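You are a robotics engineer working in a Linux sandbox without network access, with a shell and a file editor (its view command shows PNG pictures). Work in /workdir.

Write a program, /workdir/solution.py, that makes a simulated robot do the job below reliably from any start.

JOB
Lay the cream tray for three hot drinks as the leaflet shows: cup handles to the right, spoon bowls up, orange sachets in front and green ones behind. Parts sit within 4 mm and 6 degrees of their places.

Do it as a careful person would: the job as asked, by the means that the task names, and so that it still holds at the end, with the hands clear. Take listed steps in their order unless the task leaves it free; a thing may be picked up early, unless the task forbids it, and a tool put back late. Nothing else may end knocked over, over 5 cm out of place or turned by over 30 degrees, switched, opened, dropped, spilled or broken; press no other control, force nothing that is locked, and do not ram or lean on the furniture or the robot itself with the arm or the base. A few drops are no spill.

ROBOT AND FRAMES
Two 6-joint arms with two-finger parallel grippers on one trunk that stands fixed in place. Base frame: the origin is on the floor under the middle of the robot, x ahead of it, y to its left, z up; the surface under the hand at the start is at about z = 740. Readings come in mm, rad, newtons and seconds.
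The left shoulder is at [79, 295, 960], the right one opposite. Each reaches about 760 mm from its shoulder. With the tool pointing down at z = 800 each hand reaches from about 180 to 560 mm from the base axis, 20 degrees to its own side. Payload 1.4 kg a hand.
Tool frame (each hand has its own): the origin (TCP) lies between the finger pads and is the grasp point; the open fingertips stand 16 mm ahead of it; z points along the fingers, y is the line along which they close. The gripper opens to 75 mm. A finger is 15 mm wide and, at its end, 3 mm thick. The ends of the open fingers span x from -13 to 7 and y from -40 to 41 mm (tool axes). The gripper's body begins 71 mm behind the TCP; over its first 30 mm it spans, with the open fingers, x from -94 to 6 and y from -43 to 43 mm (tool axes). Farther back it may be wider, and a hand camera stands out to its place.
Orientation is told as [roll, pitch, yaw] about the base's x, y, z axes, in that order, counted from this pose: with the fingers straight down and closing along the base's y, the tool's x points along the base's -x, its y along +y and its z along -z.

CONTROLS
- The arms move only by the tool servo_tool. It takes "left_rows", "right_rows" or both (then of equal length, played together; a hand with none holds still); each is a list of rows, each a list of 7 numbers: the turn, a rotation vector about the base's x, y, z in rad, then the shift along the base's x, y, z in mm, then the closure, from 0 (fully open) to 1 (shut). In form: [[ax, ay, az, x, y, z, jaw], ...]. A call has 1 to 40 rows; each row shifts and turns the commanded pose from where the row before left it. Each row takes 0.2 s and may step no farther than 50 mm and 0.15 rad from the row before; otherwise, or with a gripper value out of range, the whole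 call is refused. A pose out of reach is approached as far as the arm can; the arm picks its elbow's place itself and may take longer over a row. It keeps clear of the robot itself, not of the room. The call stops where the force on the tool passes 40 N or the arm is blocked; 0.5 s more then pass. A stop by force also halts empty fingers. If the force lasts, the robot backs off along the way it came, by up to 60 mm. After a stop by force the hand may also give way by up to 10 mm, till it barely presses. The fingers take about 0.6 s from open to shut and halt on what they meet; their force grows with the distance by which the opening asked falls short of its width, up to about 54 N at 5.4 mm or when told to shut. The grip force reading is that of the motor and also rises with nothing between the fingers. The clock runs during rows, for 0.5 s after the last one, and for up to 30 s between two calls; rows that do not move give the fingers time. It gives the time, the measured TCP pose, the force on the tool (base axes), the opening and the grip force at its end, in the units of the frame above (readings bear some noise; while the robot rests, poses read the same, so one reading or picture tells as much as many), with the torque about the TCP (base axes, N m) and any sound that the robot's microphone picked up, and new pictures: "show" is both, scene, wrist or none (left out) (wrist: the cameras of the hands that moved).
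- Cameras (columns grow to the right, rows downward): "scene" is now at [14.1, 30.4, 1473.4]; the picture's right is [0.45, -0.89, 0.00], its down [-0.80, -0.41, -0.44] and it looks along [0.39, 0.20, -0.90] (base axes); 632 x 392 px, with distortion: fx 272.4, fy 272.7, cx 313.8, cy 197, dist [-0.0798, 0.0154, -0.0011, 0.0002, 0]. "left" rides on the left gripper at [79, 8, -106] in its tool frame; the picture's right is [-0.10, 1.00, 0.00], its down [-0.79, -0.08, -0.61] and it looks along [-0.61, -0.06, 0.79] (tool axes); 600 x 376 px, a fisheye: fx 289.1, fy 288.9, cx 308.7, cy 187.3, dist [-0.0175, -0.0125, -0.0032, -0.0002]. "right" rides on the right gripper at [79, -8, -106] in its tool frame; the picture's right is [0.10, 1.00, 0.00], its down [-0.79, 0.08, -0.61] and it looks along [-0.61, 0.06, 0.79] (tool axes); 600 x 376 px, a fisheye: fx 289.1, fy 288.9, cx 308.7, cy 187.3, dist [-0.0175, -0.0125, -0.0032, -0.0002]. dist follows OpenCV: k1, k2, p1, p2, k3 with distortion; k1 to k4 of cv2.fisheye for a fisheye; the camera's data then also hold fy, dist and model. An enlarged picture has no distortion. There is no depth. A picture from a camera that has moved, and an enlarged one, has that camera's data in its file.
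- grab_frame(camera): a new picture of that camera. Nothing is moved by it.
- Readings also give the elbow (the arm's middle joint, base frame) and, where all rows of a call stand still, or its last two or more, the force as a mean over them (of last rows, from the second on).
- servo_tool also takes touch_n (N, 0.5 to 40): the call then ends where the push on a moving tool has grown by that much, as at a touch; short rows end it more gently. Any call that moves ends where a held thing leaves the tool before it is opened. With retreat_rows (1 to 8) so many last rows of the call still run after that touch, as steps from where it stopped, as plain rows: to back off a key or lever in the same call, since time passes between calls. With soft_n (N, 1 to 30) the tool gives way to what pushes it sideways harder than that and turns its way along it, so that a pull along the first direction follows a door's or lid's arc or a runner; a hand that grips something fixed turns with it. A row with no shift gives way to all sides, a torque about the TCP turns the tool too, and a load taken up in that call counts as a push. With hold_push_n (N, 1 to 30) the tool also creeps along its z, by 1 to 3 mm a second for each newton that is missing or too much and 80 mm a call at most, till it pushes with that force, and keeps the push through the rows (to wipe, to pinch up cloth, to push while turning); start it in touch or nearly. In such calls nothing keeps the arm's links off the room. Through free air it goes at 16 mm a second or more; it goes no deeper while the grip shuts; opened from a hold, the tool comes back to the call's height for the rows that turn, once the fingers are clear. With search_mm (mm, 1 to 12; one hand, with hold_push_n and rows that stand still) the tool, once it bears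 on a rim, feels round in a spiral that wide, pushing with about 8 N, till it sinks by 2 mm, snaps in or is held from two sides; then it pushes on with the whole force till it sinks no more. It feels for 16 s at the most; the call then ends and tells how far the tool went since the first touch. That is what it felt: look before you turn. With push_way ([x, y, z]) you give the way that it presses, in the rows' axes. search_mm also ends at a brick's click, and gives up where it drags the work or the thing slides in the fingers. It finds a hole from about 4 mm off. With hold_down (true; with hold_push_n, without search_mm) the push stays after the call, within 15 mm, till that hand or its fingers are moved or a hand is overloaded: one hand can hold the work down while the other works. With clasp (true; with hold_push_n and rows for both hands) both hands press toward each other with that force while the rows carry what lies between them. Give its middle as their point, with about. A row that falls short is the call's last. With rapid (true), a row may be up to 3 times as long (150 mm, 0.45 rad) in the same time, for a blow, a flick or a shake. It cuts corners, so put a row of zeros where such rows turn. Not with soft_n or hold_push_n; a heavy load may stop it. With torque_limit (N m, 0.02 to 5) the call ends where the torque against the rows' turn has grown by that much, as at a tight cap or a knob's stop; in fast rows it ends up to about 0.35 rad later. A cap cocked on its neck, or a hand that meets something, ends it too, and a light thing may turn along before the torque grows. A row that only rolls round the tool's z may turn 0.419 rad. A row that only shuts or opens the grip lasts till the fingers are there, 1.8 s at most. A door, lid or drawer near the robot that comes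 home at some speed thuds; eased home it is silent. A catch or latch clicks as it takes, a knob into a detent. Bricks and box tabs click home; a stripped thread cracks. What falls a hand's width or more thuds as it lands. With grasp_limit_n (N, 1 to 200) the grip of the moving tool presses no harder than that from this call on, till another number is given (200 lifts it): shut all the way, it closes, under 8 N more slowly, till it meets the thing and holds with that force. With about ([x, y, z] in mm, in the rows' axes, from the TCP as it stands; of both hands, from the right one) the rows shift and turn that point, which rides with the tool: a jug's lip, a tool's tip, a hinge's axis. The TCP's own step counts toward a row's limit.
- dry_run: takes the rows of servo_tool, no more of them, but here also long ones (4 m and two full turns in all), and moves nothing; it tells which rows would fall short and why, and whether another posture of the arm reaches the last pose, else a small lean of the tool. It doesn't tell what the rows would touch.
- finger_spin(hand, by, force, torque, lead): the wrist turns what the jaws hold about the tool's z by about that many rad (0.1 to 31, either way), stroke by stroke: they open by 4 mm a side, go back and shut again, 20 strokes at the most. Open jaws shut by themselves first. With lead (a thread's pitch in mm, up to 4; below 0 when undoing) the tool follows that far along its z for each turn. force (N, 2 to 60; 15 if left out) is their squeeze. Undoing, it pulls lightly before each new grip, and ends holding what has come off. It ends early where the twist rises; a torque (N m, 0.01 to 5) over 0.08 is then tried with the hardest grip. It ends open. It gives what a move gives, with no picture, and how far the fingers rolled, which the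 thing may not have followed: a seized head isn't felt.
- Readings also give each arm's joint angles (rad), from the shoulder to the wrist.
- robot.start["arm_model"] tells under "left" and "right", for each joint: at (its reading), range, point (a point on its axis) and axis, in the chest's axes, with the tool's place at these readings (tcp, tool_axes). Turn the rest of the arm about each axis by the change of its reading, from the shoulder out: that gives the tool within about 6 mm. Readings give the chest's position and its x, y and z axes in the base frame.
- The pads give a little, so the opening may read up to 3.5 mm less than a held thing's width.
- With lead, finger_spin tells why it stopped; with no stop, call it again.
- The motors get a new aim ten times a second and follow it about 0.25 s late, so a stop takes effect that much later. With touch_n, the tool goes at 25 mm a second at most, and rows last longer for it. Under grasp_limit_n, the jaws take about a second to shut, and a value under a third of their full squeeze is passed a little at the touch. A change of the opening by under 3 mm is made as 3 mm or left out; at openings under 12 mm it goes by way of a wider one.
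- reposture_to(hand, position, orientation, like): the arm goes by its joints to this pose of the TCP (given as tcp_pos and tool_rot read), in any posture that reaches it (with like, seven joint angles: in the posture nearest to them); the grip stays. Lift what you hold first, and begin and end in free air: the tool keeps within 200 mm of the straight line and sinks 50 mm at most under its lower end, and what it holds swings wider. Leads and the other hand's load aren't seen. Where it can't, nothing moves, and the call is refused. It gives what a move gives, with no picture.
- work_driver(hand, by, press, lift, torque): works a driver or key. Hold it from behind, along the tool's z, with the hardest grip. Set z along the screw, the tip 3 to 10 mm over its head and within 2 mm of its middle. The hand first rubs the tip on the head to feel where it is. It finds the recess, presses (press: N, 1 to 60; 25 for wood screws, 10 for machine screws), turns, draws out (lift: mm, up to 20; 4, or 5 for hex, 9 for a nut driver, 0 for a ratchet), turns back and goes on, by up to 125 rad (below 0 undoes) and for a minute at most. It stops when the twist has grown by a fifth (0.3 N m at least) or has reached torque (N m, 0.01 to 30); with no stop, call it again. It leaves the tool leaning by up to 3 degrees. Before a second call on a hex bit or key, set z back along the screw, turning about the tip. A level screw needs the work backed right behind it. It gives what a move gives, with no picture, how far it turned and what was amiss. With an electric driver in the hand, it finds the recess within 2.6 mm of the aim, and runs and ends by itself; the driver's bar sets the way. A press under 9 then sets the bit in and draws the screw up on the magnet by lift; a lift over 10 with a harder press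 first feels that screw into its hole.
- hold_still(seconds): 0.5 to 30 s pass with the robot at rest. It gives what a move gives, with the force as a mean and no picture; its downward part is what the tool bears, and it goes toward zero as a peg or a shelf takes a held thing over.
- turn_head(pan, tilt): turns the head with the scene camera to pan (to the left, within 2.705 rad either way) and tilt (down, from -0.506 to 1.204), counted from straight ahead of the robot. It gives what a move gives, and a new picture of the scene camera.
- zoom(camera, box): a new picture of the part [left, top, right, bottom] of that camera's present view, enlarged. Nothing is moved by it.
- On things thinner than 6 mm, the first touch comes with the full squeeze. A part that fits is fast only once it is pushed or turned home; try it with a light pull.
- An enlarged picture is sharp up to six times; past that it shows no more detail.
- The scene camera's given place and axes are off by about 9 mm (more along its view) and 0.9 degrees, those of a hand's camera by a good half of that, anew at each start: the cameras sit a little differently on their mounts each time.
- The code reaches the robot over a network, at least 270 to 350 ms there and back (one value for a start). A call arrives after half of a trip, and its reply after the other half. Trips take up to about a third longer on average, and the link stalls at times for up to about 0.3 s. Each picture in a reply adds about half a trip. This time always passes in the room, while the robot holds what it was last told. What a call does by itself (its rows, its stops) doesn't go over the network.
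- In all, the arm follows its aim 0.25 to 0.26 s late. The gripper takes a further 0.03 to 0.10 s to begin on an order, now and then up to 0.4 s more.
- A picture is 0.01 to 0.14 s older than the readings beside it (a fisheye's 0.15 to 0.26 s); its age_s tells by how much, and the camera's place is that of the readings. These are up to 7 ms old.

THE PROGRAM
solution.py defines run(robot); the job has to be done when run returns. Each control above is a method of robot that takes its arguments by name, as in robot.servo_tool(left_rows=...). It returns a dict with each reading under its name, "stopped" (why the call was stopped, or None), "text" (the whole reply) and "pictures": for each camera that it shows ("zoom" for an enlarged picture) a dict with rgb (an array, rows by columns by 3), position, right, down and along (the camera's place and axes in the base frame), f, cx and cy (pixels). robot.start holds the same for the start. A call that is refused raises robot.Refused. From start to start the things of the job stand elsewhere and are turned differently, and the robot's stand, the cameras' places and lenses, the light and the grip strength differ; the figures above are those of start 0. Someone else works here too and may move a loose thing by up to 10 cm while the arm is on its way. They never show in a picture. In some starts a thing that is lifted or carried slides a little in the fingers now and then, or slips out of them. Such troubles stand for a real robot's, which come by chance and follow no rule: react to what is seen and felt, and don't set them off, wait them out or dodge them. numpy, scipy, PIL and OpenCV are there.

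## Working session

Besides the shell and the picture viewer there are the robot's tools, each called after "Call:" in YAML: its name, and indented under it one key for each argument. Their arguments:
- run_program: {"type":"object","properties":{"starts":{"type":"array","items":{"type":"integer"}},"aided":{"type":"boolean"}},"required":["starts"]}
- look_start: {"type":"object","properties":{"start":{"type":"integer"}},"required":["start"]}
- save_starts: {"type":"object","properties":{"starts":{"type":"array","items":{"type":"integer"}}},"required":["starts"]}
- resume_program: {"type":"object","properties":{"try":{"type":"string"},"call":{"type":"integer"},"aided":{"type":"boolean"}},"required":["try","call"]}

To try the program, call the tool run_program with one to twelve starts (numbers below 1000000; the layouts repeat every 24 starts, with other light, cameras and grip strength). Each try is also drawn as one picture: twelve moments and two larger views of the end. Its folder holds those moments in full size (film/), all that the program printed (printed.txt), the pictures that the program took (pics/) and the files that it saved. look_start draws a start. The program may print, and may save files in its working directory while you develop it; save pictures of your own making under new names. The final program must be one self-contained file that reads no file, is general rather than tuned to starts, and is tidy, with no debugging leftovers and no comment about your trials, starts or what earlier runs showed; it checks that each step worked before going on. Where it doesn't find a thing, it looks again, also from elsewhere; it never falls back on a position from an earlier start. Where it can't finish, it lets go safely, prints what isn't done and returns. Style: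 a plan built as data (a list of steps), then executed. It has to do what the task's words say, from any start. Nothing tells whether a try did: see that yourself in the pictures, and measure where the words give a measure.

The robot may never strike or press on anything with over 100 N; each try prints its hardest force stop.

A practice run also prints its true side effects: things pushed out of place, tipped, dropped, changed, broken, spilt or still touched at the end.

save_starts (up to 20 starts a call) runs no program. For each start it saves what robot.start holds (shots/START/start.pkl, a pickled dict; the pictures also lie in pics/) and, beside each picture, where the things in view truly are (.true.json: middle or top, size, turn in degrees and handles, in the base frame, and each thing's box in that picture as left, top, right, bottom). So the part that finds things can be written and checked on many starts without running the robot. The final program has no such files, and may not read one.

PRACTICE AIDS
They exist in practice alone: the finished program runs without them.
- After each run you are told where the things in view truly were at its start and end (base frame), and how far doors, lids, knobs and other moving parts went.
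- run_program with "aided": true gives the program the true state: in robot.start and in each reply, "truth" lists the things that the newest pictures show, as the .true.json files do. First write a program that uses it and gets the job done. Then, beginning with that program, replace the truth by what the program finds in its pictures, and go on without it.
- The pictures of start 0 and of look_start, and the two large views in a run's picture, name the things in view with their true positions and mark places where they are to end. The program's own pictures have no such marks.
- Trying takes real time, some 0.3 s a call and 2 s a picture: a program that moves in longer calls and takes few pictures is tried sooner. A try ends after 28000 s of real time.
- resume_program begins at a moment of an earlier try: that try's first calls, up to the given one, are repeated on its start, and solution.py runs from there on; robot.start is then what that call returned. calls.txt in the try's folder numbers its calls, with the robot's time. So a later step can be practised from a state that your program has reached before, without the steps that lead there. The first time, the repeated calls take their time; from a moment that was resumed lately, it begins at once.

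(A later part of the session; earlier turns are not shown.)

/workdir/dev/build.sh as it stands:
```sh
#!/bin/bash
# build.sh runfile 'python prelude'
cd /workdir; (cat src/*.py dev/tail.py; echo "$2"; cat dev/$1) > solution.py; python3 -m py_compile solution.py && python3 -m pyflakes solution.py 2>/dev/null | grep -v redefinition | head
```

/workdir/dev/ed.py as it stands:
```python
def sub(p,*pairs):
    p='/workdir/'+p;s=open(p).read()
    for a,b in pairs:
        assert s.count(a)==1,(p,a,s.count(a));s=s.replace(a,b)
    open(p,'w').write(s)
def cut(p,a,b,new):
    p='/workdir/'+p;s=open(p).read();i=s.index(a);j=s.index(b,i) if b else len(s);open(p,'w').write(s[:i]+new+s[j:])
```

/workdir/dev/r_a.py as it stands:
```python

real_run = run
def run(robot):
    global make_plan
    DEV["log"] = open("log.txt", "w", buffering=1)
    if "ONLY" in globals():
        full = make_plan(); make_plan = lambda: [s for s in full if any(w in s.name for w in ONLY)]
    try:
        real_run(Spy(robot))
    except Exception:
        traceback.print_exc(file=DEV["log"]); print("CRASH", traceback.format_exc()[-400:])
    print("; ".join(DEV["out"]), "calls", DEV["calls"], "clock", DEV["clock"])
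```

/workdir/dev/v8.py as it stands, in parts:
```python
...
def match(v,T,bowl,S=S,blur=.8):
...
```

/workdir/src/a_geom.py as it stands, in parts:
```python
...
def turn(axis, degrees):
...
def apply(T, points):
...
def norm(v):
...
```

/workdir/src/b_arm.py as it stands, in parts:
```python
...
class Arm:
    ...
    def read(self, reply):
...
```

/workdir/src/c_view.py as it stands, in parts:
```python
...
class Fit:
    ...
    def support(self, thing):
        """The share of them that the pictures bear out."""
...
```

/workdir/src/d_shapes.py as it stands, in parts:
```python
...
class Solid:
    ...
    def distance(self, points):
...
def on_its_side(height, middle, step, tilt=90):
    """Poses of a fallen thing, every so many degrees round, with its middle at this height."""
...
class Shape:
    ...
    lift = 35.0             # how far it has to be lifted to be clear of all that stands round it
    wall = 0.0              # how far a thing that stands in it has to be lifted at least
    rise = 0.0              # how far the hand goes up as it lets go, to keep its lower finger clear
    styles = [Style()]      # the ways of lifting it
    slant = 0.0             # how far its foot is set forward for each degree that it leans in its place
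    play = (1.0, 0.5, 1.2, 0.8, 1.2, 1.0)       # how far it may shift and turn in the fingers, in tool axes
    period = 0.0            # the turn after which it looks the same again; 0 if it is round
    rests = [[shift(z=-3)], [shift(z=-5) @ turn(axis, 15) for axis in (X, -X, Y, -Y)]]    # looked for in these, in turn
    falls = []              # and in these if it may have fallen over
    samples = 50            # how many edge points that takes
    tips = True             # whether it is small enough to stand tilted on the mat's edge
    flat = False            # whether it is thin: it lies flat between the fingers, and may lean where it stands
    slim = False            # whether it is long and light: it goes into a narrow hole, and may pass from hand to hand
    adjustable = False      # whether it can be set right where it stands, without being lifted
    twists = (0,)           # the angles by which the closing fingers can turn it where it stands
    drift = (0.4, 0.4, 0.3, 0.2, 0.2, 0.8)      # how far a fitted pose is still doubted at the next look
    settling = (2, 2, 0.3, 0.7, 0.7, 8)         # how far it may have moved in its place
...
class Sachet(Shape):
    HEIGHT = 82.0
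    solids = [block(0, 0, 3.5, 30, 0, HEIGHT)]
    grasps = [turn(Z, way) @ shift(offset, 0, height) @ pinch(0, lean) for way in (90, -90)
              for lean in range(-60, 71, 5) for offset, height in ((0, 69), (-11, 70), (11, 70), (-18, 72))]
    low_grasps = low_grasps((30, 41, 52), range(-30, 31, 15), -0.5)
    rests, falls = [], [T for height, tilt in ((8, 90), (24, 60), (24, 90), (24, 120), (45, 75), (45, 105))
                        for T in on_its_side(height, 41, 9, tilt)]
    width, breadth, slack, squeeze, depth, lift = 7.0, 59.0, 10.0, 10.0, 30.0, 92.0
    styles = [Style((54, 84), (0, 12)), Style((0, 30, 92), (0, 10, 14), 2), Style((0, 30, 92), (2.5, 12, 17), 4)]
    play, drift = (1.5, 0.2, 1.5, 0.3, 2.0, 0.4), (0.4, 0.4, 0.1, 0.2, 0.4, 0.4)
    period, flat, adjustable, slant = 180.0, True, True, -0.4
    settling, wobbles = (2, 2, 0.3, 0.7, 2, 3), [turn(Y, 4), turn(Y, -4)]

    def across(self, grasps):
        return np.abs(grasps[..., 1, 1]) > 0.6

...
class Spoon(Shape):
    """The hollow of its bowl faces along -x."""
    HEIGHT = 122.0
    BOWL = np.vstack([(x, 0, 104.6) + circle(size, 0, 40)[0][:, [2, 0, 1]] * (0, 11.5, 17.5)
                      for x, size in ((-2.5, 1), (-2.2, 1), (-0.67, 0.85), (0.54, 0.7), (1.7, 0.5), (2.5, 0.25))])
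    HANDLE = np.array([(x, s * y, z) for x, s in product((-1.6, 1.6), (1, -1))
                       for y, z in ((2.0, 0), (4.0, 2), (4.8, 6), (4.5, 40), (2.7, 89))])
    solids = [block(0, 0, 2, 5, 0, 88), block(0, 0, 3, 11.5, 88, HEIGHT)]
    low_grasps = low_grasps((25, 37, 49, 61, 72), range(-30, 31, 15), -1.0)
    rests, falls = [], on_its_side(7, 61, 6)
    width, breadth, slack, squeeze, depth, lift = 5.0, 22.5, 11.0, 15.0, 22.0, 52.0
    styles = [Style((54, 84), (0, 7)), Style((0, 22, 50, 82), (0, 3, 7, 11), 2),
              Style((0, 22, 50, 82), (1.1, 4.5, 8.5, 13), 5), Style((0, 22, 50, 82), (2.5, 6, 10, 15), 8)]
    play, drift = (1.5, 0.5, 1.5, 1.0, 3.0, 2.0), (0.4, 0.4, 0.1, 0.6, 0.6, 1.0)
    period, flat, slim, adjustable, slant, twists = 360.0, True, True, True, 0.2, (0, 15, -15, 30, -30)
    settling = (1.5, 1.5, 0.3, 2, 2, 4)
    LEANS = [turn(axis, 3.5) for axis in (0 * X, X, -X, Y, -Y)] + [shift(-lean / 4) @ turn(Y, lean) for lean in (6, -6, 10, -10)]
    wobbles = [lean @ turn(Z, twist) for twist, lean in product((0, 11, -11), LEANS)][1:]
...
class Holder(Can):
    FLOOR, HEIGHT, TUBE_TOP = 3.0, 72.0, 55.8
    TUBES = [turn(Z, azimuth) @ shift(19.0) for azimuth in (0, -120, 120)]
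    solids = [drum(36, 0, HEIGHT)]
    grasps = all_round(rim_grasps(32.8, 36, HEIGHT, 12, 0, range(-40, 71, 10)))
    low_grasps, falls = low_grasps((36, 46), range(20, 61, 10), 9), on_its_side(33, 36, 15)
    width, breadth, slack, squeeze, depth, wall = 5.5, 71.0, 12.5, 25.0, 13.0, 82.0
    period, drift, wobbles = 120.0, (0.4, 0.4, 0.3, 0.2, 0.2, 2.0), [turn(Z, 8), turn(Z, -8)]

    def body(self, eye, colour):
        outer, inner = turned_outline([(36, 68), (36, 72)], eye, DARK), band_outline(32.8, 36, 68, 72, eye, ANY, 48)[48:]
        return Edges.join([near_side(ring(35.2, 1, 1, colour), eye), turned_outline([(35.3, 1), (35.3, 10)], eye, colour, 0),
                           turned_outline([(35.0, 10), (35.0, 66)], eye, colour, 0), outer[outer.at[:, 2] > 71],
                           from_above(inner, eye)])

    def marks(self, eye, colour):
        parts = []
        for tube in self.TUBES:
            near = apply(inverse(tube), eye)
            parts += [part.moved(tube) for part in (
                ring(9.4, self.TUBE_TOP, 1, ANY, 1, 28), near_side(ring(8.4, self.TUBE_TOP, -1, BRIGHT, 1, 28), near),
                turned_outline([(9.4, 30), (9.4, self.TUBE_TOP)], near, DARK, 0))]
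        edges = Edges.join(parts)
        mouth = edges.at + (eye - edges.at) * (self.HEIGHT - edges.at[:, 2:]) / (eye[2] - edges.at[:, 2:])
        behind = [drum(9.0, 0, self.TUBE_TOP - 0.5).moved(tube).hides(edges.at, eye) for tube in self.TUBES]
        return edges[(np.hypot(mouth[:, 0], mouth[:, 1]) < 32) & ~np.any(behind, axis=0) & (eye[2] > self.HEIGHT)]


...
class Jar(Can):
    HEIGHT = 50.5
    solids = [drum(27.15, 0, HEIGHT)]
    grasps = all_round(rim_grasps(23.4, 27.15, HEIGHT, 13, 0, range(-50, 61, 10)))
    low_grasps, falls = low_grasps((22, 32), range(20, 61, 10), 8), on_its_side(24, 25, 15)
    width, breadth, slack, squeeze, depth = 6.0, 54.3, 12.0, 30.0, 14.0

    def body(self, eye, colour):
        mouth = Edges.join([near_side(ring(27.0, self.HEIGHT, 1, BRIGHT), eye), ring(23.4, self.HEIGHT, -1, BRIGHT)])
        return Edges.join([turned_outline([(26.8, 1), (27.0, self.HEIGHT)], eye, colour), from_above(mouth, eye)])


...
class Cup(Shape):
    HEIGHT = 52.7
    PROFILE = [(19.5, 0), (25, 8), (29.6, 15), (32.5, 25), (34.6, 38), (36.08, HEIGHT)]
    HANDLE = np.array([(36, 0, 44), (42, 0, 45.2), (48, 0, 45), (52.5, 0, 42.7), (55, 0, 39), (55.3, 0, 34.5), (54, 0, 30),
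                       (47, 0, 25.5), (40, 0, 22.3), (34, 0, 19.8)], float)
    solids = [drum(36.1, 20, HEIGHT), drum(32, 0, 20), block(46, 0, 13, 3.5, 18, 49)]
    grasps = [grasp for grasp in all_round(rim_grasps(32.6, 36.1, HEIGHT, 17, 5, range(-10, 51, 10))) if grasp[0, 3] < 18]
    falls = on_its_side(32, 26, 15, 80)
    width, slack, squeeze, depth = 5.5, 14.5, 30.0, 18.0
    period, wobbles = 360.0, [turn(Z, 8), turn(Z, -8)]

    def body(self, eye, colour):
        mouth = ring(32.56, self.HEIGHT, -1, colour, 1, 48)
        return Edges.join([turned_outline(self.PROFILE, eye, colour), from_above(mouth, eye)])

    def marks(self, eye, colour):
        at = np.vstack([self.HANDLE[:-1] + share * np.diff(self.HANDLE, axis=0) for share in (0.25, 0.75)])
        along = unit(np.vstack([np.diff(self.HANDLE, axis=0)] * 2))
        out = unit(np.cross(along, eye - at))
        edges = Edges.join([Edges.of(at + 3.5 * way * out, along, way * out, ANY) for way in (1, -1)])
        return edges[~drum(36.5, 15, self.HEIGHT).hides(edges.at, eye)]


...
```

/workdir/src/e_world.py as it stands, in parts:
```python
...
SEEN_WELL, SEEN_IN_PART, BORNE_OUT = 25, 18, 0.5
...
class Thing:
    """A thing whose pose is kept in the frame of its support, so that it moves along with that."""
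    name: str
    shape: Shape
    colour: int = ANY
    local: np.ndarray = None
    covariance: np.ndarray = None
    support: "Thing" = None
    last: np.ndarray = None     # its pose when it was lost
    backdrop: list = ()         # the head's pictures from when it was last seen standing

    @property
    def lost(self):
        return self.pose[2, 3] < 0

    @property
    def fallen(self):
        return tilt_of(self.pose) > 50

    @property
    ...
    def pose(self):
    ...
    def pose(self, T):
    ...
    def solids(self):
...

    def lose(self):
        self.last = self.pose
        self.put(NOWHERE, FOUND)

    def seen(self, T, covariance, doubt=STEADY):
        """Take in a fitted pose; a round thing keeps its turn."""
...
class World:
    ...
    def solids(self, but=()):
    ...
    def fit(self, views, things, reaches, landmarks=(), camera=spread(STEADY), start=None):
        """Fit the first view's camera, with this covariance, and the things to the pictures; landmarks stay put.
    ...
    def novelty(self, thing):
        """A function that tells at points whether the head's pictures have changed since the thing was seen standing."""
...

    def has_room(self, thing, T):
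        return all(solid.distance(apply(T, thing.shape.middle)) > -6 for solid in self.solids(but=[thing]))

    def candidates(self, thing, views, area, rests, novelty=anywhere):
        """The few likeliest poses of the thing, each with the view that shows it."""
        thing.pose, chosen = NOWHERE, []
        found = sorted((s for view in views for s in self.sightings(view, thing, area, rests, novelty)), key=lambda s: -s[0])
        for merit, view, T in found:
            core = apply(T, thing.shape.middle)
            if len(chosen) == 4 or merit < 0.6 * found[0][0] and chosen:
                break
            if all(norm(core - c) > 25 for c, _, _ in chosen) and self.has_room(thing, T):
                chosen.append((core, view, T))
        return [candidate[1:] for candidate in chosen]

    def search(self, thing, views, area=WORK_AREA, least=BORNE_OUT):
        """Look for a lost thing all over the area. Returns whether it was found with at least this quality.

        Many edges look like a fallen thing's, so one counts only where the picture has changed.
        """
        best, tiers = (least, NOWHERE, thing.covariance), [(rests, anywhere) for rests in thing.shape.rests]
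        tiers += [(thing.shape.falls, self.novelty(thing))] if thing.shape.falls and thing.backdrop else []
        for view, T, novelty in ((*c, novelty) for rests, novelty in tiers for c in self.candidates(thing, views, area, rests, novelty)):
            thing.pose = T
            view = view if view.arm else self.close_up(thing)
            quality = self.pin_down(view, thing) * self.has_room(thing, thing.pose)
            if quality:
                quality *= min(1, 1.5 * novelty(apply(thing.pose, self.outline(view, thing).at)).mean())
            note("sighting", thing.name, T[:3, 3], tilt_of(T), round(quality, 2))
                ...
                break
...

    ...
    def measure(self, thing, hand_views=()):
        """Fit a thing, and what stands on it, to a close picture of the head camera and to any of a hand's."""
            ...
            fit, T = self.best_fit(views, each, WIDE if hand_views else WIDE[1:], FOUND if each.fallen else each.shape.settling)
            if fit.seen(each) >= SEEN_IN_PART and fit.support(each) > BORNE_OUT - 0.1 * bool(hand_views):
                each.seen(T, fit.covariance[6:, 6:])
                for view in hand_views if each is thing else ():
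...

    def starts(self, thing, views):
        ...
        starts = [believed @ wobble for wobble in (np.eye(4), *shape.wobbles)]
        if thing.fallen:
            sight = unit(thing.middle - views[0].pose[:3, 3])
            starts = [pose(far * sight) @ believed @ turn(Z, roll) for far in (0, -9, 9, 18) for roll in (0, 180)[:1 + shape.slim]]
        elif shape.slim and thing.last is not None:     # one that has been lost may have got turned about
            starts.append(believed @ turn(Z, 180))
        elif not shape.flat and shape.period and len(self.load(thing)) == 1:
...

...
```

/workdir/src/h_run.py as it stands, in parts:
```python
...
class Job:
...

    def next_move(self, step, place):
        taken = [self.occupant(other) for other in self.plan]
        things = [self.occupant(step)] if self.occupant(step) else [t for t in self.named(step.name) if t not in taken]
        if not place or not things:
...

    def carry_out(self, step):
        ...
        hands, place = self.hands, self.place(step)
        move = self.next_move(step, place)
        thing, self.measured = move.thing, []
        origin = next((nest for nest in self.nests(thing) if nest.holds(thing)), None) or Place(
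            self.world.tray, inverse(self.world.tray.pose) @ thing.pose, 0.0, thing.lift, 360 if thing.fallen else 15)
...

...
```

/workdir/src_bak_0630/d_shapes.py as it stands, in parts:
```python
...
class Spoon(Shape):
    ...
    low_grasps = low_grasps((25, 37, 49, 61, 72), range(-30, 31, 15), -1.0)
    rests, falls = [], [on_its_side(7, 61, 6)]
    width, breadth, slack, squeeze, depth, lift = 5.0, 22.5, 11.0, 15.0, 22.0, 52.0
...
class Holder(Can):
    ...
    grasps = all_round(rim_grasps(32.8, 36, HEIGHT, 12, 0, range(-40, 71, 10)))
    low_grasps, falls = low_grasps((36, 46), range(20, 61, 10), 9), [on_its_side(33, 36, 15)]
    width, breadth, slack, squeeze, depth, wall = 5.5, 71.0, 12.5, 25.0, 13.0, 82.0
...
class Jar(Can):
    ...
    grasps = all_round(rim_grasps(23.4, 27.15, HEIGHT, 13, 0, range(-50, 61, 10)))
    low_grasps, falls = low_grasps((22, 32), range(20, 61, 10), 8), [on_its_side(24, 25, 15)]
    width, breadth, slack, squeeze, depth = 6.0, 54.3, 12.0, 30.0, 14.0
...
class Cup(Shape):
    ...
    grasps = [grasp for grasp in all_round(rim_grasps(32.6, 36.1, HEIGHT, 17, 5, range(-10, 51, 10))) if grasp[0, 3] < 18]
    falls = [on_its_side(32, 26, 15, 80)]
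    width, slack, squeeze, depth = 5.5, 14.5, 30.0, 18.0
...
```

```bash
cd /workdir; cat > dev/e.py <<'EOF'
exec(open('ed.py').read())
sub('src/d_shapes.py',
("""    rests, falls = [], [T for height, tilt in ((8, 90), (24, 60), (24, 90), (24, 120), (45, 75), (45, 105))
                        for T in on_its_side(height, 41, 9, tilt)]
""","""    rests, falls = [], [on_its_side(8, 41, 8), on_its_side(26, 41, 10, 70) + on_its_side(36, 41, 10, 105)]
"""),
("rests, falls = [], on_its_side(7, 61, 6)", "rests, falls = [], [on_its_side(7, 61, 6)]"),
("range(20, 61, 10), 9), on_its_side(33, 36, 15)", "range(20, 61, 10), 9), [on_its_side(33, 36, 15)]"),
("range(20, 61, 10), 8), on_its_side(24, 25, 15)", "range(20, 61, 10), 8), [on_its_side(24, 25, 15)]"),
("falls = on_its_side(32, 26, 15, 80)", "falls = [on_its_side(32, 26, 15, 80)]"),
("    falls = []              # and in these if it may have fallen over", "    falls = []              # and then in these if it may have fallen over"),
)
sub('src/e_world.py',
("""        tiers += [(thing.shape.falls, self.novelty(thing))] if thing.shape.falls and thing.backdrop else []
""","""        tiers += [(rests, self.novelty(thing)) for rests in thing.shape.falls if thing.backdrop]
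"""),
("""    backdrop: list = ()         # the head's pictures from when it was last seen standing
""","""    backdrop: list = ()         # the head's pictures from when it was last seen standing
    refuted: tuple = ()         # poses in which it seemed to lie, till a closer look
"""),
("""    def has_room(self, thing, T):
        return all(solid.distance(apply(T, thing.shape.middle)) > -6 for solid in self.solids(but=[thing]))
""","""    def may_be(self, thing, T):
        \"\"\"Whether there is room for the thing at this pose, and no close look has refuted it.\"\"\"
        ends = [(0, 0, 0), 2 * thing.shape.middle]
        return (all(solid.distance(apply(T, thing.shape.middle)) > -6 for solid in self.solids(but=[thing]))
                and all(np.abs(apply(T, ends) - apply(wrong, ends)).max() > 12 for wrong in thing.refuted))
"""),
("and self.has_room(thing, T):", "and self.may_be(thing, T):"),
("* self.has_room(thing, thing.pose)", "* self.may_be(thing, thing.pose)"),
("""            if fit.seen(each) >= SEEN_IN_PART and fit.support(each) > BORNE_OUT - 0.1 * bool(hand_views):
""","""            if each.fallen and hand_views and (fit.support(each) < 0.55 or fit.seen(each) < 2 * SEEN_WELL):
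                each.refuted += (each.pose,)
                each.lose()
            elif fit.seen(each) >= SEEN_IN_PART and fit.support(each) > BORNE_OUT - 0.1 * bool(hand_views):
"""),
("""            starts = [pose(far * sight) @ believed @ turn(Z, roll) for far in (0, -9, 9, 18) for roll in (0, 180)[:1 + shape.slim]]
""","""            tips = [turn(Z, 180)] if shape.slim else [turn(Y, 20), turn(Y, -20), turn(Z, 25), turn(Z, -25)] * shape.flat
            starts = [pose(far * sight) @ believed @ pose(shape.middle) @ tip @ pose(-shape.middle)
                      for far in (0, -9, 9, 18, -18, 28, -28) for tip in (np.eye(4), *tips)]
"""),
)
sub('src/h_run.py',
("""            if thing.fallen:
                self.measure(thing)
            loaded""","""            if thing.fallen:
                self.measure(thing)
                if thing.lost:
                    return None
            loaded"""),
("""        move = self.next_move(step, place)
        thing, self.measured = move.thing, []
""","""        move, self.measured = self.next_move(step, place), []
        if move is None:
            return
        thing = move.thing
"""),
("""    def next_move(self, step, place):
""","""    def next_move(self, step, place):
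        \"\"\"The best move toward a step; None if a closer look shows that the thing has to be sought again.\"\"\"
"""),
)
EOF
cd dev; python3 e.py; cd ..; grep -n "has_room\|\.falls" src/*.py dev/*.py | grep -v "^dev/e.py" | head; python3 - <<'EOF'
import re
s=open('/workdir/src/e_world.py').read()
i=s.index('def lose(self)');print(s[i:i+200])
EOF
```

```text
src/e_world.py:315:        tiers += [(rests, self.novelty(thing)) for rests in thing.shape.falls if thing.backdrop]
def lose(self):
        self.last = self.pose
        self.put(NOWHERE, FOUND)

    def seen(self, T, covariance, doubt=STEADY):
        """Take in a fitted pose; a round thing keeps its turn."""
    
```

```bash
cd /workdir; cat > dev/e.py <<'EOF'
exec(open('ed.py').read())
sub('src/e_world.py',
("if each.fallen and hand_views and (fit.support(each) < 0.55", "if each.fallen and (fit.support(each) < 0.55"))
EOF
cd dev; python3 e.py; cd ..; dev/build.sh r_a.py 'ONLY=("jar","lid");DROP={"jar":(1,),"lid":(2,)}'
```

```text
(no output)
```

Call:
run_program:
  starts: [152,154,159,163]
  aided: true

```text
start 152: the program ran to its end; ended at 858 s after 331 calls; force stops 0; side effects: dt spoon block tipped; picture: runs/038_start152/film.png
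truly, at the start (base frame, mm): cream guest tray middle [412.0, 152.0, 768.0], turned -90.0 degrees; red saucer middle [366.0, 695.0, 750.0], turned -51.0 degrees; red cup middle [359.0, -113.0, 775.0], turned 60.0 degrees; green saucer middle [453.0, 488.0, 759.0], turned 173.0 degrees; green cup middle [284.0, -245.0, 775.0], turned 50.0 degrees; blue saucer middle [257.0, 437.0, 759.0], turned -90.0 degrees; blue cup middle [260.0, -118.0, 775.0], turned 10.0 degrees; small mesh holder middle [651.0, 488.0, 776.0], turned 13.0 degrees; little spoon middle [437.0, -280.0, 814.0], turned -90.0 degrees; little spoon middle [479.0, -280.0, 814.0], turned -90.0 degrees; little spoon middle [521.0, -280.0, 814.0], turned -90.0 degrees; green sachet middle [491.0, -195.0, 794.0], turned -90.0 degrees; green sachet middle [464.0, -125.0, 794.0], turned -90.0 degrees; purple sachet middle [518.0, -125.0, 794.0], turned -90.0 degrees; purple sachet middle [464.0, -195.0, 794.0], turned -90.0 degrees; orange sachet middle [518.0, -195.0, 794.0], turned -90.0 degrees
truly, at the end (base frame, mm): cream guest tray middle [412.0, 152.0, 768.0], turned -90.0 degrees; red saucer middle [366.0, 695.0, 750.0], turned -51.0 degrees; red cup middle [359.0, -113.0, 775.0], turned 60.0 degrees; green saucer middle [453.0, 488.0, 759.0], turned 173.0 degrees; green cup middle [284.0, -245.0, 775.0], turned 50.0 degrees; blue saucer middle [257.0, 437.0, 759.0], turned -90.0 degrees; blue cup middle [260.0, -118.0, 775.0], turned 10.0 degrees; small mesh holder middle [651.0, 488.0, 776.0], turned 13.0 degrees; little spoon middle [438.0, -371.0, 757.0], turned 109.0 degrees; little spoon middle [481.0, -370.0, 757.0], turned 115.0 degrees; little spoon middle [522.0, -370.0, 757.0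], turned 120.0 degrees; green sachet middle [491.0, -194.0, 794.0], turned -90.0 degrees; green sachet middle [464.0, -124.0, 794.0], turned -90.0 degrees; purple sachet middle [518.0, -124.0, 794.0], turned -90.0 degrees; purple sachet middle [464.0, -192.0, 794.0], turned -90.0 degrees; orange sachet middle [518.0, -194.0, 794.0], turned -90.0 degrees
Not done: yellow jar on the tray
Not done: white lid on the white jar
Not done: yellow lid on the yellow jar
<the white jar slipped from the left hand>; <FOUND white jar True>; wjar 1.2/0.0; <the yellow jar slipped from the right hand>; <MOVED stand >; <FOUND stand True>; <MOVED spoon >; <FOUND spoon True>; <MOVED spoon >; <FOUND spoon True>; <FOUND yellow jar True>; <FOUND yellow jar True>; <FOUND yellow jar False>; <the yellow jar is not where it should be>; <FOUND yellow jar False>; <there is no way to bring the yellow jar to its place>; <MOVED yellow jar >; <FOUND yellow jar False>; <FOUND yellow jar False>; <FOUND yellow jar False> calls 331 clock 858.1

start 154: the program ran to its end; ended at 636 s after 337 calls; force stops 0; side effects: none; picture: runs/038_start154/film.png
truly, at the start (base frame, mm): cream guest tray middle [470.0, 170.0, 768.0], turned -90.0 degrees; red saucer middle [428.0, 639.0, 757.0], turned 84.0 degrees; red cup middle [416.0, -95.0, 775.0], turned 60.0 degrees; green saucer middle [535.0, 460.0, 759.0], turned -90.0 degrees; green cup middle [317.0, -218.0, 775.0], turned -15.0 degrees; blue saucer middle [315.0, 455.0, 759.0], turned -90.0 degrees; blue cup middle [317.0, -100.0, 775.0], turned 10.0 degrees; small mesh holder middle [721.0, 486.0, 776.0], turned -98.0 degrees; little spoon middle [494.0, -262.0, 814.0], turned -90.0 degrees; green sachet middle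 [548.0, -177.0, 794.0], turned -90.0 degrees; green sachet middle [521.0, -107.0, 794.0], turned -90.0 degrees; purple sachet middle [575.0, -107.0, 794.0], turned -90.0 degrees; purple sachet middle [521.0, -177.0, 794.0], turned -90.0 degrees; orange sachet middle [575.0, -177.0, 794.0], turned -90.0 degrees; orange sachet middle [548.0, -107.0, 794.0], turned -90.0 degrees; sugar pot middle [276.0, 617.0, 774.0], turned -179.0 degrees
truly, at the end (base frame, mm): cream guest tray middle [470.0, 170.0, 768.0], turned -90.0 degrees; red saucer middle [428.0, 639.0, 757.0], turned 84.0 degrees; red cup middle [416.0, -95.0, 775.0], turned 60.0 degrees; green saucer middle [535.0, 460.0, 759.0], turned -90.0 degrees; green cup middle [317.0, -218.0, 775.0], turned -15.0 degrees; blue saucer middle [315.0, 455.0, 759.0], turned -90.0 degrees; blue cup middle [317.0, -100.0, 775.0], turned 10.0 degrees; small mesh holder middle [721.0, 486.0, 776.0], turned -98.0 degrees; little spoon middle [494.0, -262.0, 814.0], turned -90.0 degrees; little spoon middle [536.0, -262.0, 814.0], turned -90.0 degrees; little spoon middle [578.0, -262.0, 814.0], turned -90.0 degrees; green sachet middle [548.0, -177.0, 794.0], turned -90.0 degrees; green sachet middle [521.0, -107.0, 794.0], turned -90.0 degrees; purple sachet middle [575.0, -107.0, 794.0], turned -90.0 degrees; purple sachet middle [521.0, -177.0, 794.0], turned -90.0 degrees; orange sachet middle [575.0, -177.0, 794.0], turned -90.0 degrees
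<the white jar slipped from the left hand>; <FOUND white jar True>; wjar 0.4/0.0; yjar 1.4/0.0; wlid 0.9/0.0; <the yellow lid slipped from the left hand>; <FOUND yellow lid True>; ylid 1.7/0.0 calls 337 clock 633.1

start 159: the program ran to its end; ended at 600 s after 314 calls; force stops 0; side effects: none; picture: runs/038_start159/film.png
truly, at the start (base frame, mm): cream guest tray middle [420.0, 270.0, 768.0], turned -90.0 degrees; red saucer middle [388.0, 711.0, 759.0], turned -53.0 degrees; red cup middle [366.0, 5.0, 775.0], turned 60.0 degrees; green saucer middle [485.0, 560.0, 759.0], turned -90.0 degrees; green cup middle [263.0, -137.0, 775.0], turned -69.0 degrees; blue saucer middle [265.0, 555.0, 759.0], turned -90.0 degrees; blue cup middle [267.0, 0.0, 775.0], turned 10.0 degrees; small mesh holder middle [588.0, 730.0, 781.0], turned -1.0 degrees; little spoon middle [444.0, -162.0, 814.0], turned -90.0 degrees; little spoon middle [486.0, -162.0, 814.0], turned -90.0 degrees; little spoon middle [528.0, -162.0, 814.0], turned -90.0 degrees; green sachet middle [498.0, -77.0, 794.0], turned -90.0 degrees; green sachet middle [471.0, -7.0, 794.0], turned -90.0 degrees; purple sachet middle [525.0, -7.0, 794.0], turned -90.0 degrees; purple sachet middle [471.0, -77.0, 794.0], turned -90.0 degrees; orange sachet middle [525.0, -77.0, 794.0], turned -90.0 degrees
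truly, at the end (base frame, mm): cream guest tray middle [420.0, 270.0, 768.0], turned -90.0 degrees; red saucer middle [388.0, 711.0, 759.0], turned -53.0 degrees; red cup middle [366.0, 5.0, 775.0], turned 60.0 degrees; green saucer middle [485.0, 560.0, 759.0], turned -90.0 degrees; green cup middle [263.0, -137.0, 775.0], turned -69.0 degrees; blue saucer middle [265.0, 555.0, 759.0], turned -90.0 degrees; blue cup middle [267.0, 0.0, 775.0], turned 10.0 degrees; small mesh holder middle [588.0, 730.0, 781.0], turned -1.0 degrees; little spoon middle [444.0, -162.0, 814.0], turned -90.0 degrees; little spoon middle [486.0, -162.0, 814.0], turned -90.0 degrees; little spoon middle [528.0, -162.0, 814.0], turned -90.0 degrees; green sachet middle [498.0, -77.0, 794.0], turned -90.0 degrees; green sachet middle [471.0, -7.0, 794.0], turned -90.0 degrees; purple sachet middle [525.0, -7.0, 794.0], turned -90.0 degrees; purple sachet middle [471.0, -77.0, 794.0], turned -90.0 degrees; orange sachet middle [525.0, -77.0, 794.0], turned -90.0 degrees
<the white jar slipped from the left hand>; <FOUND white jar True>; wjar 1.2/0.0; yjar 1.5/0.0; wlid 0.6/0.0; <the yellow lid slipped from the left hand>; <FOUND yellow lid True>; ylid 0.8/0.0 calls 314 clock 596.6

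start 163: the program ran to its end; ended at 606 s after 318 calls; force stops 0; side effects: none; picture: runs/038_start163/film.png
truly, at the start (base frame, mm): cream guest tray middle [469.0, 240.0, 768.0], turned -89.0 degrees; red saucer middle [480.0, 780.0, 750.0], turned -91.0 degrees; red cup middle [417.0, -25.0, 775.0], turned 61.0 degrees; green saucer middle [502.0, 512.0, 759.0], turned 92.0 degrees; green cup middle [319.0, -149.0, 775.0], turned -14.0 degrees; blue saucer middle [311.0, 524.0, 759.0], turned -89.0 degrees; blue cup middle [318.0, -31.0, 775.0], turned 11.0 degrees; small mesh holder middle [700.0, 599.0, 776.0], turned -66.0 degrees; little spoon middle [496.0, -191.0, 814.0], turned -89.0 degrees; little spoon middle [538.0, -191.0, 814.0], turned -89.0 degrees; little spoon middle [580.0, -191.0, 814.0], turned -89.0 degrees; green sachet middle [550.0, -106.0, 794.0], turned -89.0 degrees; green sachet middle [522.0, -36.0, 794.0], turned -89.0 degrees; purple sachet middle [576.0, -36.0, 794.0], turned -89.0 degrees; purple sachet middle [523.0, -106.0, 794.0], turned -89.0 degrees; orange sachet middle [577.0, -106.0, 794.0], turned -89.0 degrees
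truly, at the end (base frame, mm): cream guest tray middle [469.0, 240.0, 768.0], turned -89.0 degrees; red saucer middle [480.0, 780.0, 750.0], turned -91.0 degrees; red cup middle [417.0, -25.0, 775.0], turned 61.0 degrees; green saucer middle [502.0, 512.0, 759.0], turned 92.0 degrees; green cup middle [319.0, -149.0, 775.0], turned -14.0 degrees; blue saucer middle [311.0, 524.0, 759.0], turned -89.0 degrees; blue cup middle [318.0, -31.0, 775.0], turned 11.0 degrees; small mesh holder middle [700.0, 599.0, 776.0], turned -66.0 degrees; little spoon middle [496.0, -191.0, 814.0], turned -89.0 degrees; little spoon middle [538.0, -191.0, 814.0], turned -89.0 degrees; little spoon middle [580.0, -191.0, 814.0], turned -89.0 degrees; green sachet middle [550.0, -106.0, 794.0], turned -89.0 degrees; green sachet middle [522.0, -36.0, 794.0], turned -89.0 degrees; purple sachet middle [576.0, -36.0, 794.0], turned -89.0 degrees; purple sachet middle [523.0, -106.0, 794.0], turned -89.0 degrees; orange sachet middle [577.0, -106.0, 794.0], turned -89.0 degrees
<the white jar slipped from the left hand>; <FOUND white jar True>; wjar 1.6/0.0; yjar 1.0/0.0; wlid 0.4/0.0; <the yellow lid slipped from the left hand>; <FOUND yellow lid True>; ylid 0.7/0.0 calls 318 clock 603.0
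```

```bash
cd /workdir; grep -n -v "^L[0-9]" runs/038_start152/log.txt | sed -n '22,90p' | cut -c1-170
```

```text
36:doubts
37:sighting white jar [393.4 512.0 746.0] 0.0 0.97
38:FOUND white jar True [391.7 511.3 745.2] 0.0 [391.4 506.0 799.1]
39:===== white jar 2 call 83 clock 177.1 cpu 37
40:route white jar 0.0 left True False
42:doubts rsau 0.00/0
44:  approach [-1.0 -0.9 -1.5 -0.4  0.2  0.1]
46:  at [-0.1  0.4  0.2 -0.4  0.1  0.2] [-0.8 -0.1  1.0]
47:  width 5.2
49:  put cost 0.0 [0.0]
51:  lower 35.0 [ 3.5 -6.2 -0.2 -0.3 -0.4  1.0] [-1.9  1.3 -1.7]
52:doubts
54:  lower 13.1 [-1.6  1.5 -2.6  0.4  0.6 -0.2] [ 0.5  0.0 -1.3]
55:  at rim [ 0.4  0.0  1.1  0.4  0.4 -0.2]
57:  lower 0 [-0.2  1.0  0.7  0.7  0.5 -0.3] [-0.5  0.5 -0.9]
58:  released 24.0
60:placed white jar 1.2/0.0 mine 75.0 -93.3 29.9 120.3 0.0 
61:measure L023 white jar 1.00/92 mine 74.4 -93.5 29.8 120.3 0.0 
62:doubts
63:===== yellow jar 1 call 133 clock 266.3 cpu 42
64:route yellow jar 0.3 right True False
66:doubts
68:  approach [-1.7  0.9 -0.7  0.2 -0.1 -0.1]
70:  at [ 1.5 -2.3 -4.2 -3.2  0.1  0.8] [-0.5 -5.4 28.6]
71:  width 8.3
73:  put cost 0.35 [0.4]
74:TROUBLE Trouble('the yellow jar slipped from the right hand') call 157 carry_out:2643 put:2317 travel:2114 swing:359 follow:353 play_rows:331 check_grip:317
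75:doubts ssta 0.38/55 ssta 0.16/55
76:MOVED stand 0.16
77:sighting stand [447.9 -80.6 749.0] 0.0 0.43
78:sighting stand [ 451.9 -344.6  749.0] 0.0 0.54
79:sighting stand [359.9 -76.6 749.0] 0.0 0.41
80:sighting stand [407.9 -84.6 749.0] 0.0 0.44
81:sighting stand [355.9 -96.6 749.0] 0.0 0.35
82:sighting stand [447.9 -84.6 749.0] 0.0 0.54
83:sighting stand [ 447.9 -344.6  749.0] 0.0 0.47
84:sighting stand [403.9 -80.6 749.0] 0.0 0.44
85:FOUND stand True [449.7 -79.5 749.0] 0.0 [ 461.9 -298.6  748.6]
86:doubts sspo 0.30/47 sspo 0.17/46
87:MOVED spoon 0.17
88:  sought at spoon [410.2 -78.5 753.0] 0.38
89:sighting spoon [ 474.2 -183.5  756.0] 90.0 0.58
90:sighting spoon [ 517.4 -171.8  756.0] 90.0 0.0
91:sighting spoon [ 563.8 -160.2  756.0] 90.0 0.22
92:sighting spoon [ 416.7 -115.2  756.0] 90.0 0.6
93:FOUND spoon True [ 415.4 -108.9  755.7] 91.06 [407.4 -78.8 753.0]
94:doubts sspo 0.07/41 sspo 0.02/41
95:MOVED spoon 0.02
96:  sought at spoon [493.5 -81.4 753.0] 0.16
97:sighting spoon [ 474.6 -185.9  756.0] 90.0 0.53
98:sighting spoon [ 562.6 -179.5  756.0] 90.0 0.54
99:sighting spoon [ 557.8 -248.2  756.0] 90.0 0.04
100:FOUND spoon True [ 549.6 -192.4  755.4] 84.69 [491.8 -81.2 753.0]
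101:doubts
102:sighting yellow jar [ 477.8 -280.3  746.0] 0.0 0.29
103:sighting yellow jar [461.8 -24.3 746.0] 0.0 0.47
104:sighting yellow jar [465.8 -16.3 744.0] 15.0 0.47
105:sighting yellow jar [ 321.8 -148.3  744.0] 15.0 0.44
106:sighting yellow jar [ 435.3 -276.2  773.0] 90.0 0.66
107:sighting yellow jar [ 396.8 -340.3  773.0] 90.0 0.49
108:sighting yellow jar [ 479.3 -268.2  773.0] 90.0 0.41
109:FOUND yellow jar True [ 437.1 -269.9  772.7] 79.61 [ 467.8 -258.3  900.2]
110:===== yellow jar 2 call 199 clock 338.4 cpu 84
113:measure L030 yellow jar 0.33/257 mine -405.2 -148.5 -3723.7 1.8 0.0 
114:doubts ssta 0.58/48 sspo 0.60/50
115:sighting yellow jar [463.1 -23.9 746.0] 0.0 0.47
116:sighting yellow jar [487.1 -95.9 746.0] 0.0 0.28
117:sighting yellow jar [ 323.1 -147.9  744.0] 15.0 0.41
118:sighting yellow jar [499.1 -95.9 744.0] 15.0 0.0
```

View /workdir/runs/038_start152/film.png

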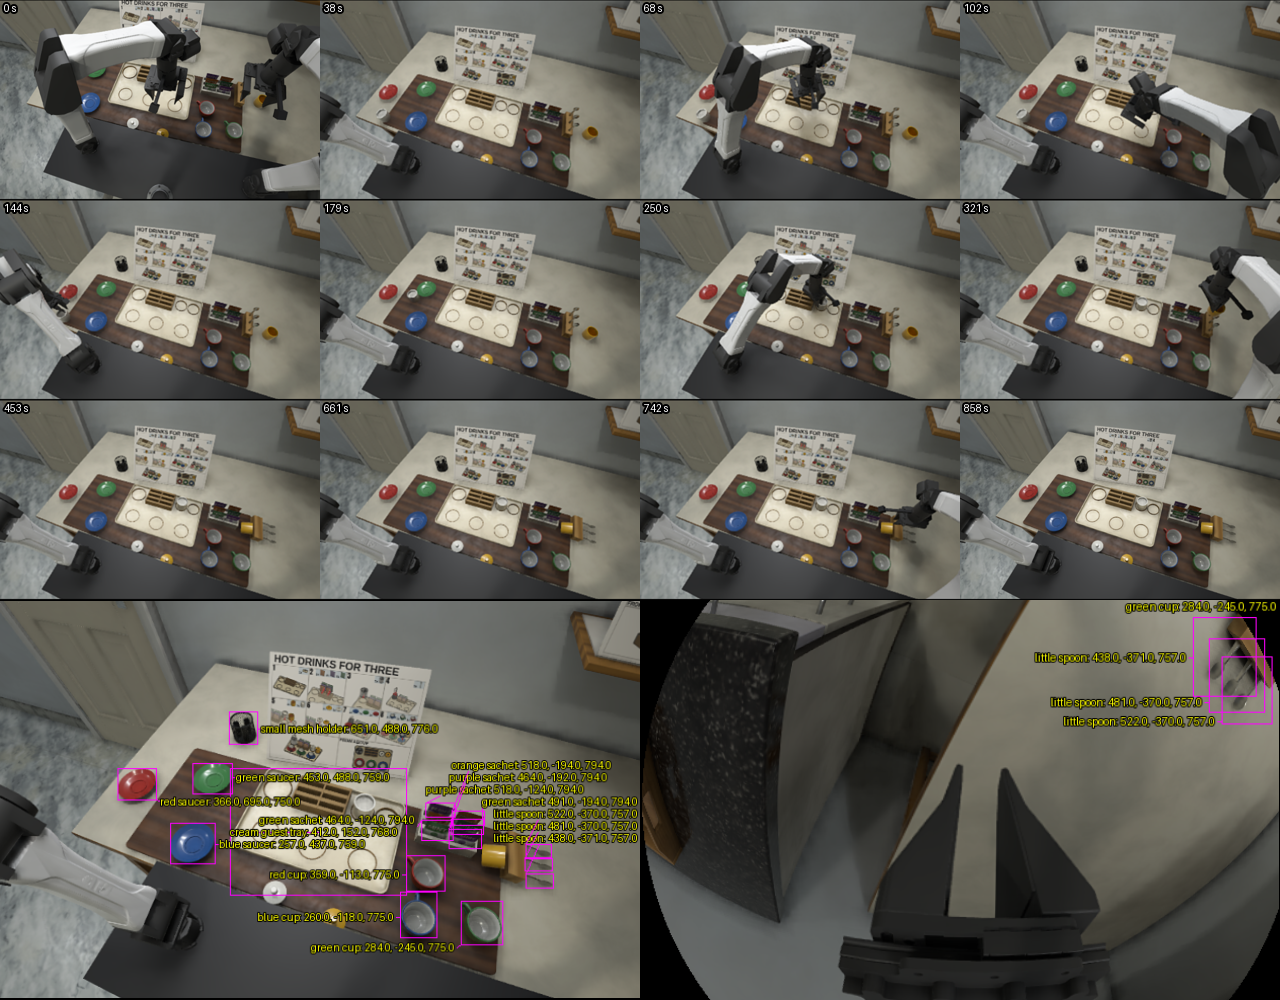

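```bash
cd /workdir; sed -n '63,74p' runs/038_start152/log.txt | cut -c1-200; grep -n "yellow jar" runs/038_start152/log.txt | head -3; python3 dev/mm.py 3 038_start152:024a 038_start152:025a 038_start152:026a 038_start152:027a 038_start152:024b; sed -n '140,158p' runs/038_start152/calls.txt | cut -c1-200
```

```text
===== yellow jar 1 call 133 clock 266.3 cpu 42
route yellow jar 0.3 right True False
L024 c137 cam[-4.8 -1.0 0.1 0.0 -0.0 -0.1] yjar 0.71/206 [3.6 -3.7 -5.4 -0.1 -0.0 -0.2] tray 0.00/0
doubts
L025! c140 cam[0.2 0.1 0.2 -0.0 -0.0 -0.0] yjar 0.51/96 [0.0 -0.1 -0.2 -0.0 0.0 -0.0] tray 0.00/0
  approach [-1.7  0.9 -0.7  0.2 -0.1 -0.1]
L026! c146 cam[-0.1 -0.3 0.5 0.0 -0.1 -0.0] yjar 0.45/94 [0.0 0.2 -0.2 0.0 -0.0 0.1] tray 0.00/0
  at [ 1.5 -2.3 -4.2 -3.2  0.1  0.8] [-0.5 -5.4 28.6]
  width 8.3
L027! c156 cam[0.0 -0.1 0.0 0.0 -0.0 -0.0] yjar 0.59/85 [3.8 0.4 -1.4 0.4 0.0 1.4] tray 0.00/0
  put cost 0.35 [0.4]
TROUBLE Trouble('the yellow jar slipped from the right hand') call 157 carry_out:2643 put:2317 travel:2114 swing:359 follow:353 play_rows:331 check_grip:317
63:===== yellow jar 1 call 133 clock 266.3 cpu 42
64:route yellow jar 0.3 right True False
74:TROUBLE Trouble('the yellow jar slipped from the right hand') call 157 carry_out:2643 put:2317 travel:2114 swing:359 follow:353 play_rows:331 check_grip:317
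140 280.8 s servo_tool
141 283.2 s servo_tool
142 284.9 s servo_tool
143 286.5 s servo_tool
144 288.2 s servo_tool
145 289.8 s servo_tool
146 290.9 s servo_tool
147 293.3 s servo_tool
148 294.9 s servo_tool
149 296.4 s servo_tool
150 297.8 s servo_tool
151 301.9 s servo_tool
152 303.5 s servo_tool
153 305.2 s servo_tool
154 307.0 s servo_tool
155 308.9 s servo_tool
156 309.9 s servo_tool
157 321.1 s servo_tool
158 322.2 s servo_tool
```

View /workdir/m.png

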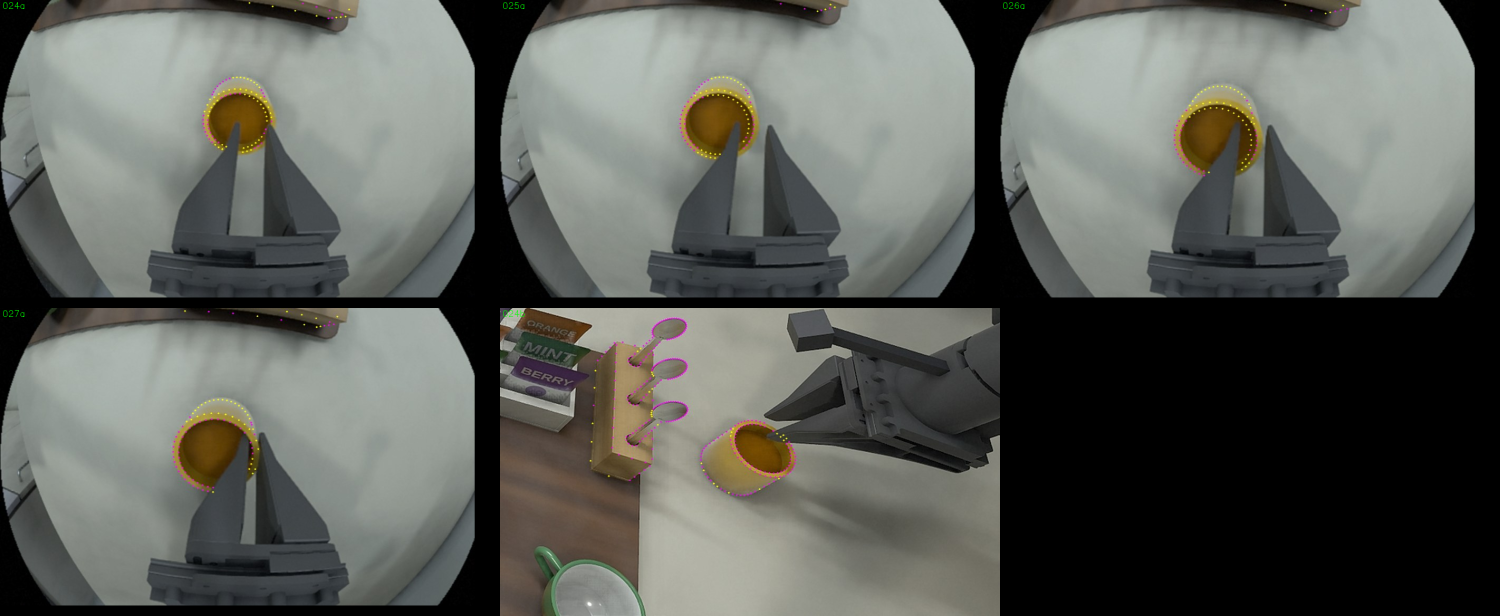

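```bash
cd /workdir; python3 - <<'EOF'
import glob,re,numpy as np,collections
A=collections.defaultdict(list);Wd=collections.defaultdict(list);S=collections.defaultdict(list)
for f in sorted(glob.glob('/workdir/runs/0[23]*/log.txt')):
    if f<'/workdir/runs/026': continue
    kind=None
    for l in open(f):
        if l.startswith('====='): kind=re.match(r'===== (.*) \d+ call',l).group(1).split()[-1]
        if l.startswith('  at ['):
            v=[float(x) for x in re.findall(r'-?\d+\.\d+',l)]
            if len(v)==9: A[kind].append(v)
            if len(v)==9 and (np.linalg.norm(v[:3])>2.5 or abs(v[8])>14): print(f[14:-8],kind,l.strip())
        if l.startswith('  width'): Wd[kind].append(float(l.split()[1]))
        m=re.match(r'L\d+!* c\d+ cam\[.*?\] (\w+) (\d\.\d+)/(\d+)',l)
        if m and int(m.group(3))>=10 and kind: S[m.group(1)[1:]].append(float(m.group(2)))
for k in A:
    a=np.array(A[k]);print(k,len(a),'miss',np.percentile(np.linalg.norm(a[:,:3],axis=1),[50,95,100]).round(1),'fz',np.percentile(a[:,8],[0,50,95,100]).round(1),'w',np.percentile(Wd[k],[0,5,25,50,75,95,100]).round(1))
for k in S: print(k,len(S[k]),np.percentile(S[k],[1,5,10,25,50]).round(2))
EOF
```

```text
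029_start25 sachet at [-1.5  0.4 -2.2  0.7  1.4  0.9] [-2.0  1.3 -1.1]
029_start28 holder at [ 1.9  0.7  5.3  0.0 -0.2  0.7] [ 3.9  0.7 -0.4]
029_start58 sachet at [ 0.7 -1.1  3.2 -0.1 -0.3 -0.7] [-1.3 -0.3 -2.0]
029_start58 spoon at [ 0.7 -0.7  2.6  0.1 -0.2 -1.2] [ 3.2 -0.7 -2.0]
029_start60 holder at [ 1.5  0.1  3.8  0.2 -0.1  0.2] [ 2.1  2.4 -0.5]
029_start60 holder at [ 1.1 -0.4  2.5  0.1  0.0  0.5] [ 1.9  0.6 -0.3]
029_start60 saucer at [-1.8 -1.3 -2.9 -3.0  2.1 -0.5] [-2.1 -1.9  6.2]
029_start60 cup at [ 1.2 -1.8  3.6 -0.2 -0.1  0.1] [ 1.2 -1.7 -0.2]
030_start82 holder at [-2.2 -0.2 -1.8 -0.5  0.6  0.1] [-0.2 -0.3  1.0]
030_start82 spoon at [ 2.4 -0.1  2.9  2.1 -2.0 -0.9] [ 3.6 -0.2 -0.4]
030_start91 spoon at [18.3  2.2  7.8 -0.1  0.2 -2.1] [1.7 0.5 0.1]
031_start108 sachet at [ 2.1 -1.5  3.9  0.1 -0.1  0.2] [ 3.2 -1.3 -0.8]
031_start108 saucer at [-2.1 -2.1 -2.8 -3.8  2.8 -0.4] [-1.1 -2.3  6.8]
031_start118 sachet at [-0.9  0.3 -2.8  0.6  2.0 -0.1] [-3.4  2.7  0.9]
032_start104 lid at [ 2.8  0.3 -2.3  0.6 -3.1 -1.7] [ 2.0 -0.9 15.1]
032_start118 sachet at [-1.0  0.0 -2.3  0.9  1.8 -0.5] [-3.4  3.4 -0.1]
032_start124 sachet at [ 1.5  0.4  2.8 -0.1  0.0 -0.1] [ 0.7 -1.1 -1.0]
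032_start124 sachet at [ 0.6 -1.1  2.7 -0.3 -0.8  0.2] [ 2.4 -1.5 -0.2]
032_start124 holder at [ 0.9 -0.4  2.6 -0.5  0.3 -2.1] [1.2 0.1 0.0]
032_start124 cup at [ 1.8 -1.7  3.4 -0.6 -0.5  0.5] [ 2.5 -2.7 -0.1]
035_start104 sachet at [ 1.3 -1.4  4.6 -0.4 -0.4  0.0] [ 2.3 -2.0  0.0]
035_start104 spoon at [-3.7  1.1 -1.6  0.3 10.9  2.9] [ -0.6 -20.4  23.3]
036_start109 spoon at [ 1.3 -0.0  3.2 -0.5 -0.5  0.4] [ 1.9  0.9 -0.6]
036_start124 holder at [ 2.0 -0.1  4.5 -0.1 -0.3  0.3] [ 3.7  1.3 -1.2]
038_start152 jar at [ 1.5 -2.3 -4.2 -3.2  0.1  0.8] [-0.5 -5.4 28.6]
holder 135 miss [0.9 1.9 5.7] fz [-1.4  0.5  1.4  2.1] w [ 0.   2.9  3.5  3.7  4.6 71.2 71.7]
spoon 746 miss [ 0.8  1.5 20. ] fz [-2.2  0.3  1.4 23.3] w [ 0.   2.9  3.1  4.5  4.6  4.8 22. ]
sachet 433 miss [0.8 1.7 5. ] fz [-2.   0.5  1.4  6. ] w [ 0.   5.1  5.3  5.6  5.7  6.  54.1]
jar 103 miss [0.7 1.4 5. ] fz [-0.6  0.8  3.2 28.6] w [ 4.2  4.4  5.   7.2 53.4 53.7 53.8]
lid 94 miss [0.7 1.2 3.6] fz [-1.1  0.7  1.6 15.1] w [ 0.  14.8 14.9 15.  15.1 15.2 20.9]
saucer 114 miss [0.8 1.2 4.1] fz [-1.4  0.9  2.1  6.8] w [2.5 2.6 2.9 3.1 3.3 3.5 3.7]
cup 124 miss [0.8 1.6 4.2] fz [-1.2  0.6  1.5  2.5] w [4.5 4.8 5.8 5.9 6.1 6.4 7. ]
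hol 1477 [0.43 0.54 0.62 0.69 0.77]
spo 4765 [0.57 0.68 0.73 0.81 0.88]
sac 1624 [0.69 0.84 0.9  0.94 0.98]
box 108 [0.95 0.97 0.97 0.98 0.99]
jar 904 [0.47 0.61 0.67 0.75 0.83]
lid 632 [0.13 0.73 0.76 0.84 0.91]
sau 1035 [0.68 0.74 0.77 0.83 0.89]
cup 875 [0.62 0.68 0.7  0.74 0.81]
ray 556 [0.78 0.87 0.89 0.91 0.93]
```

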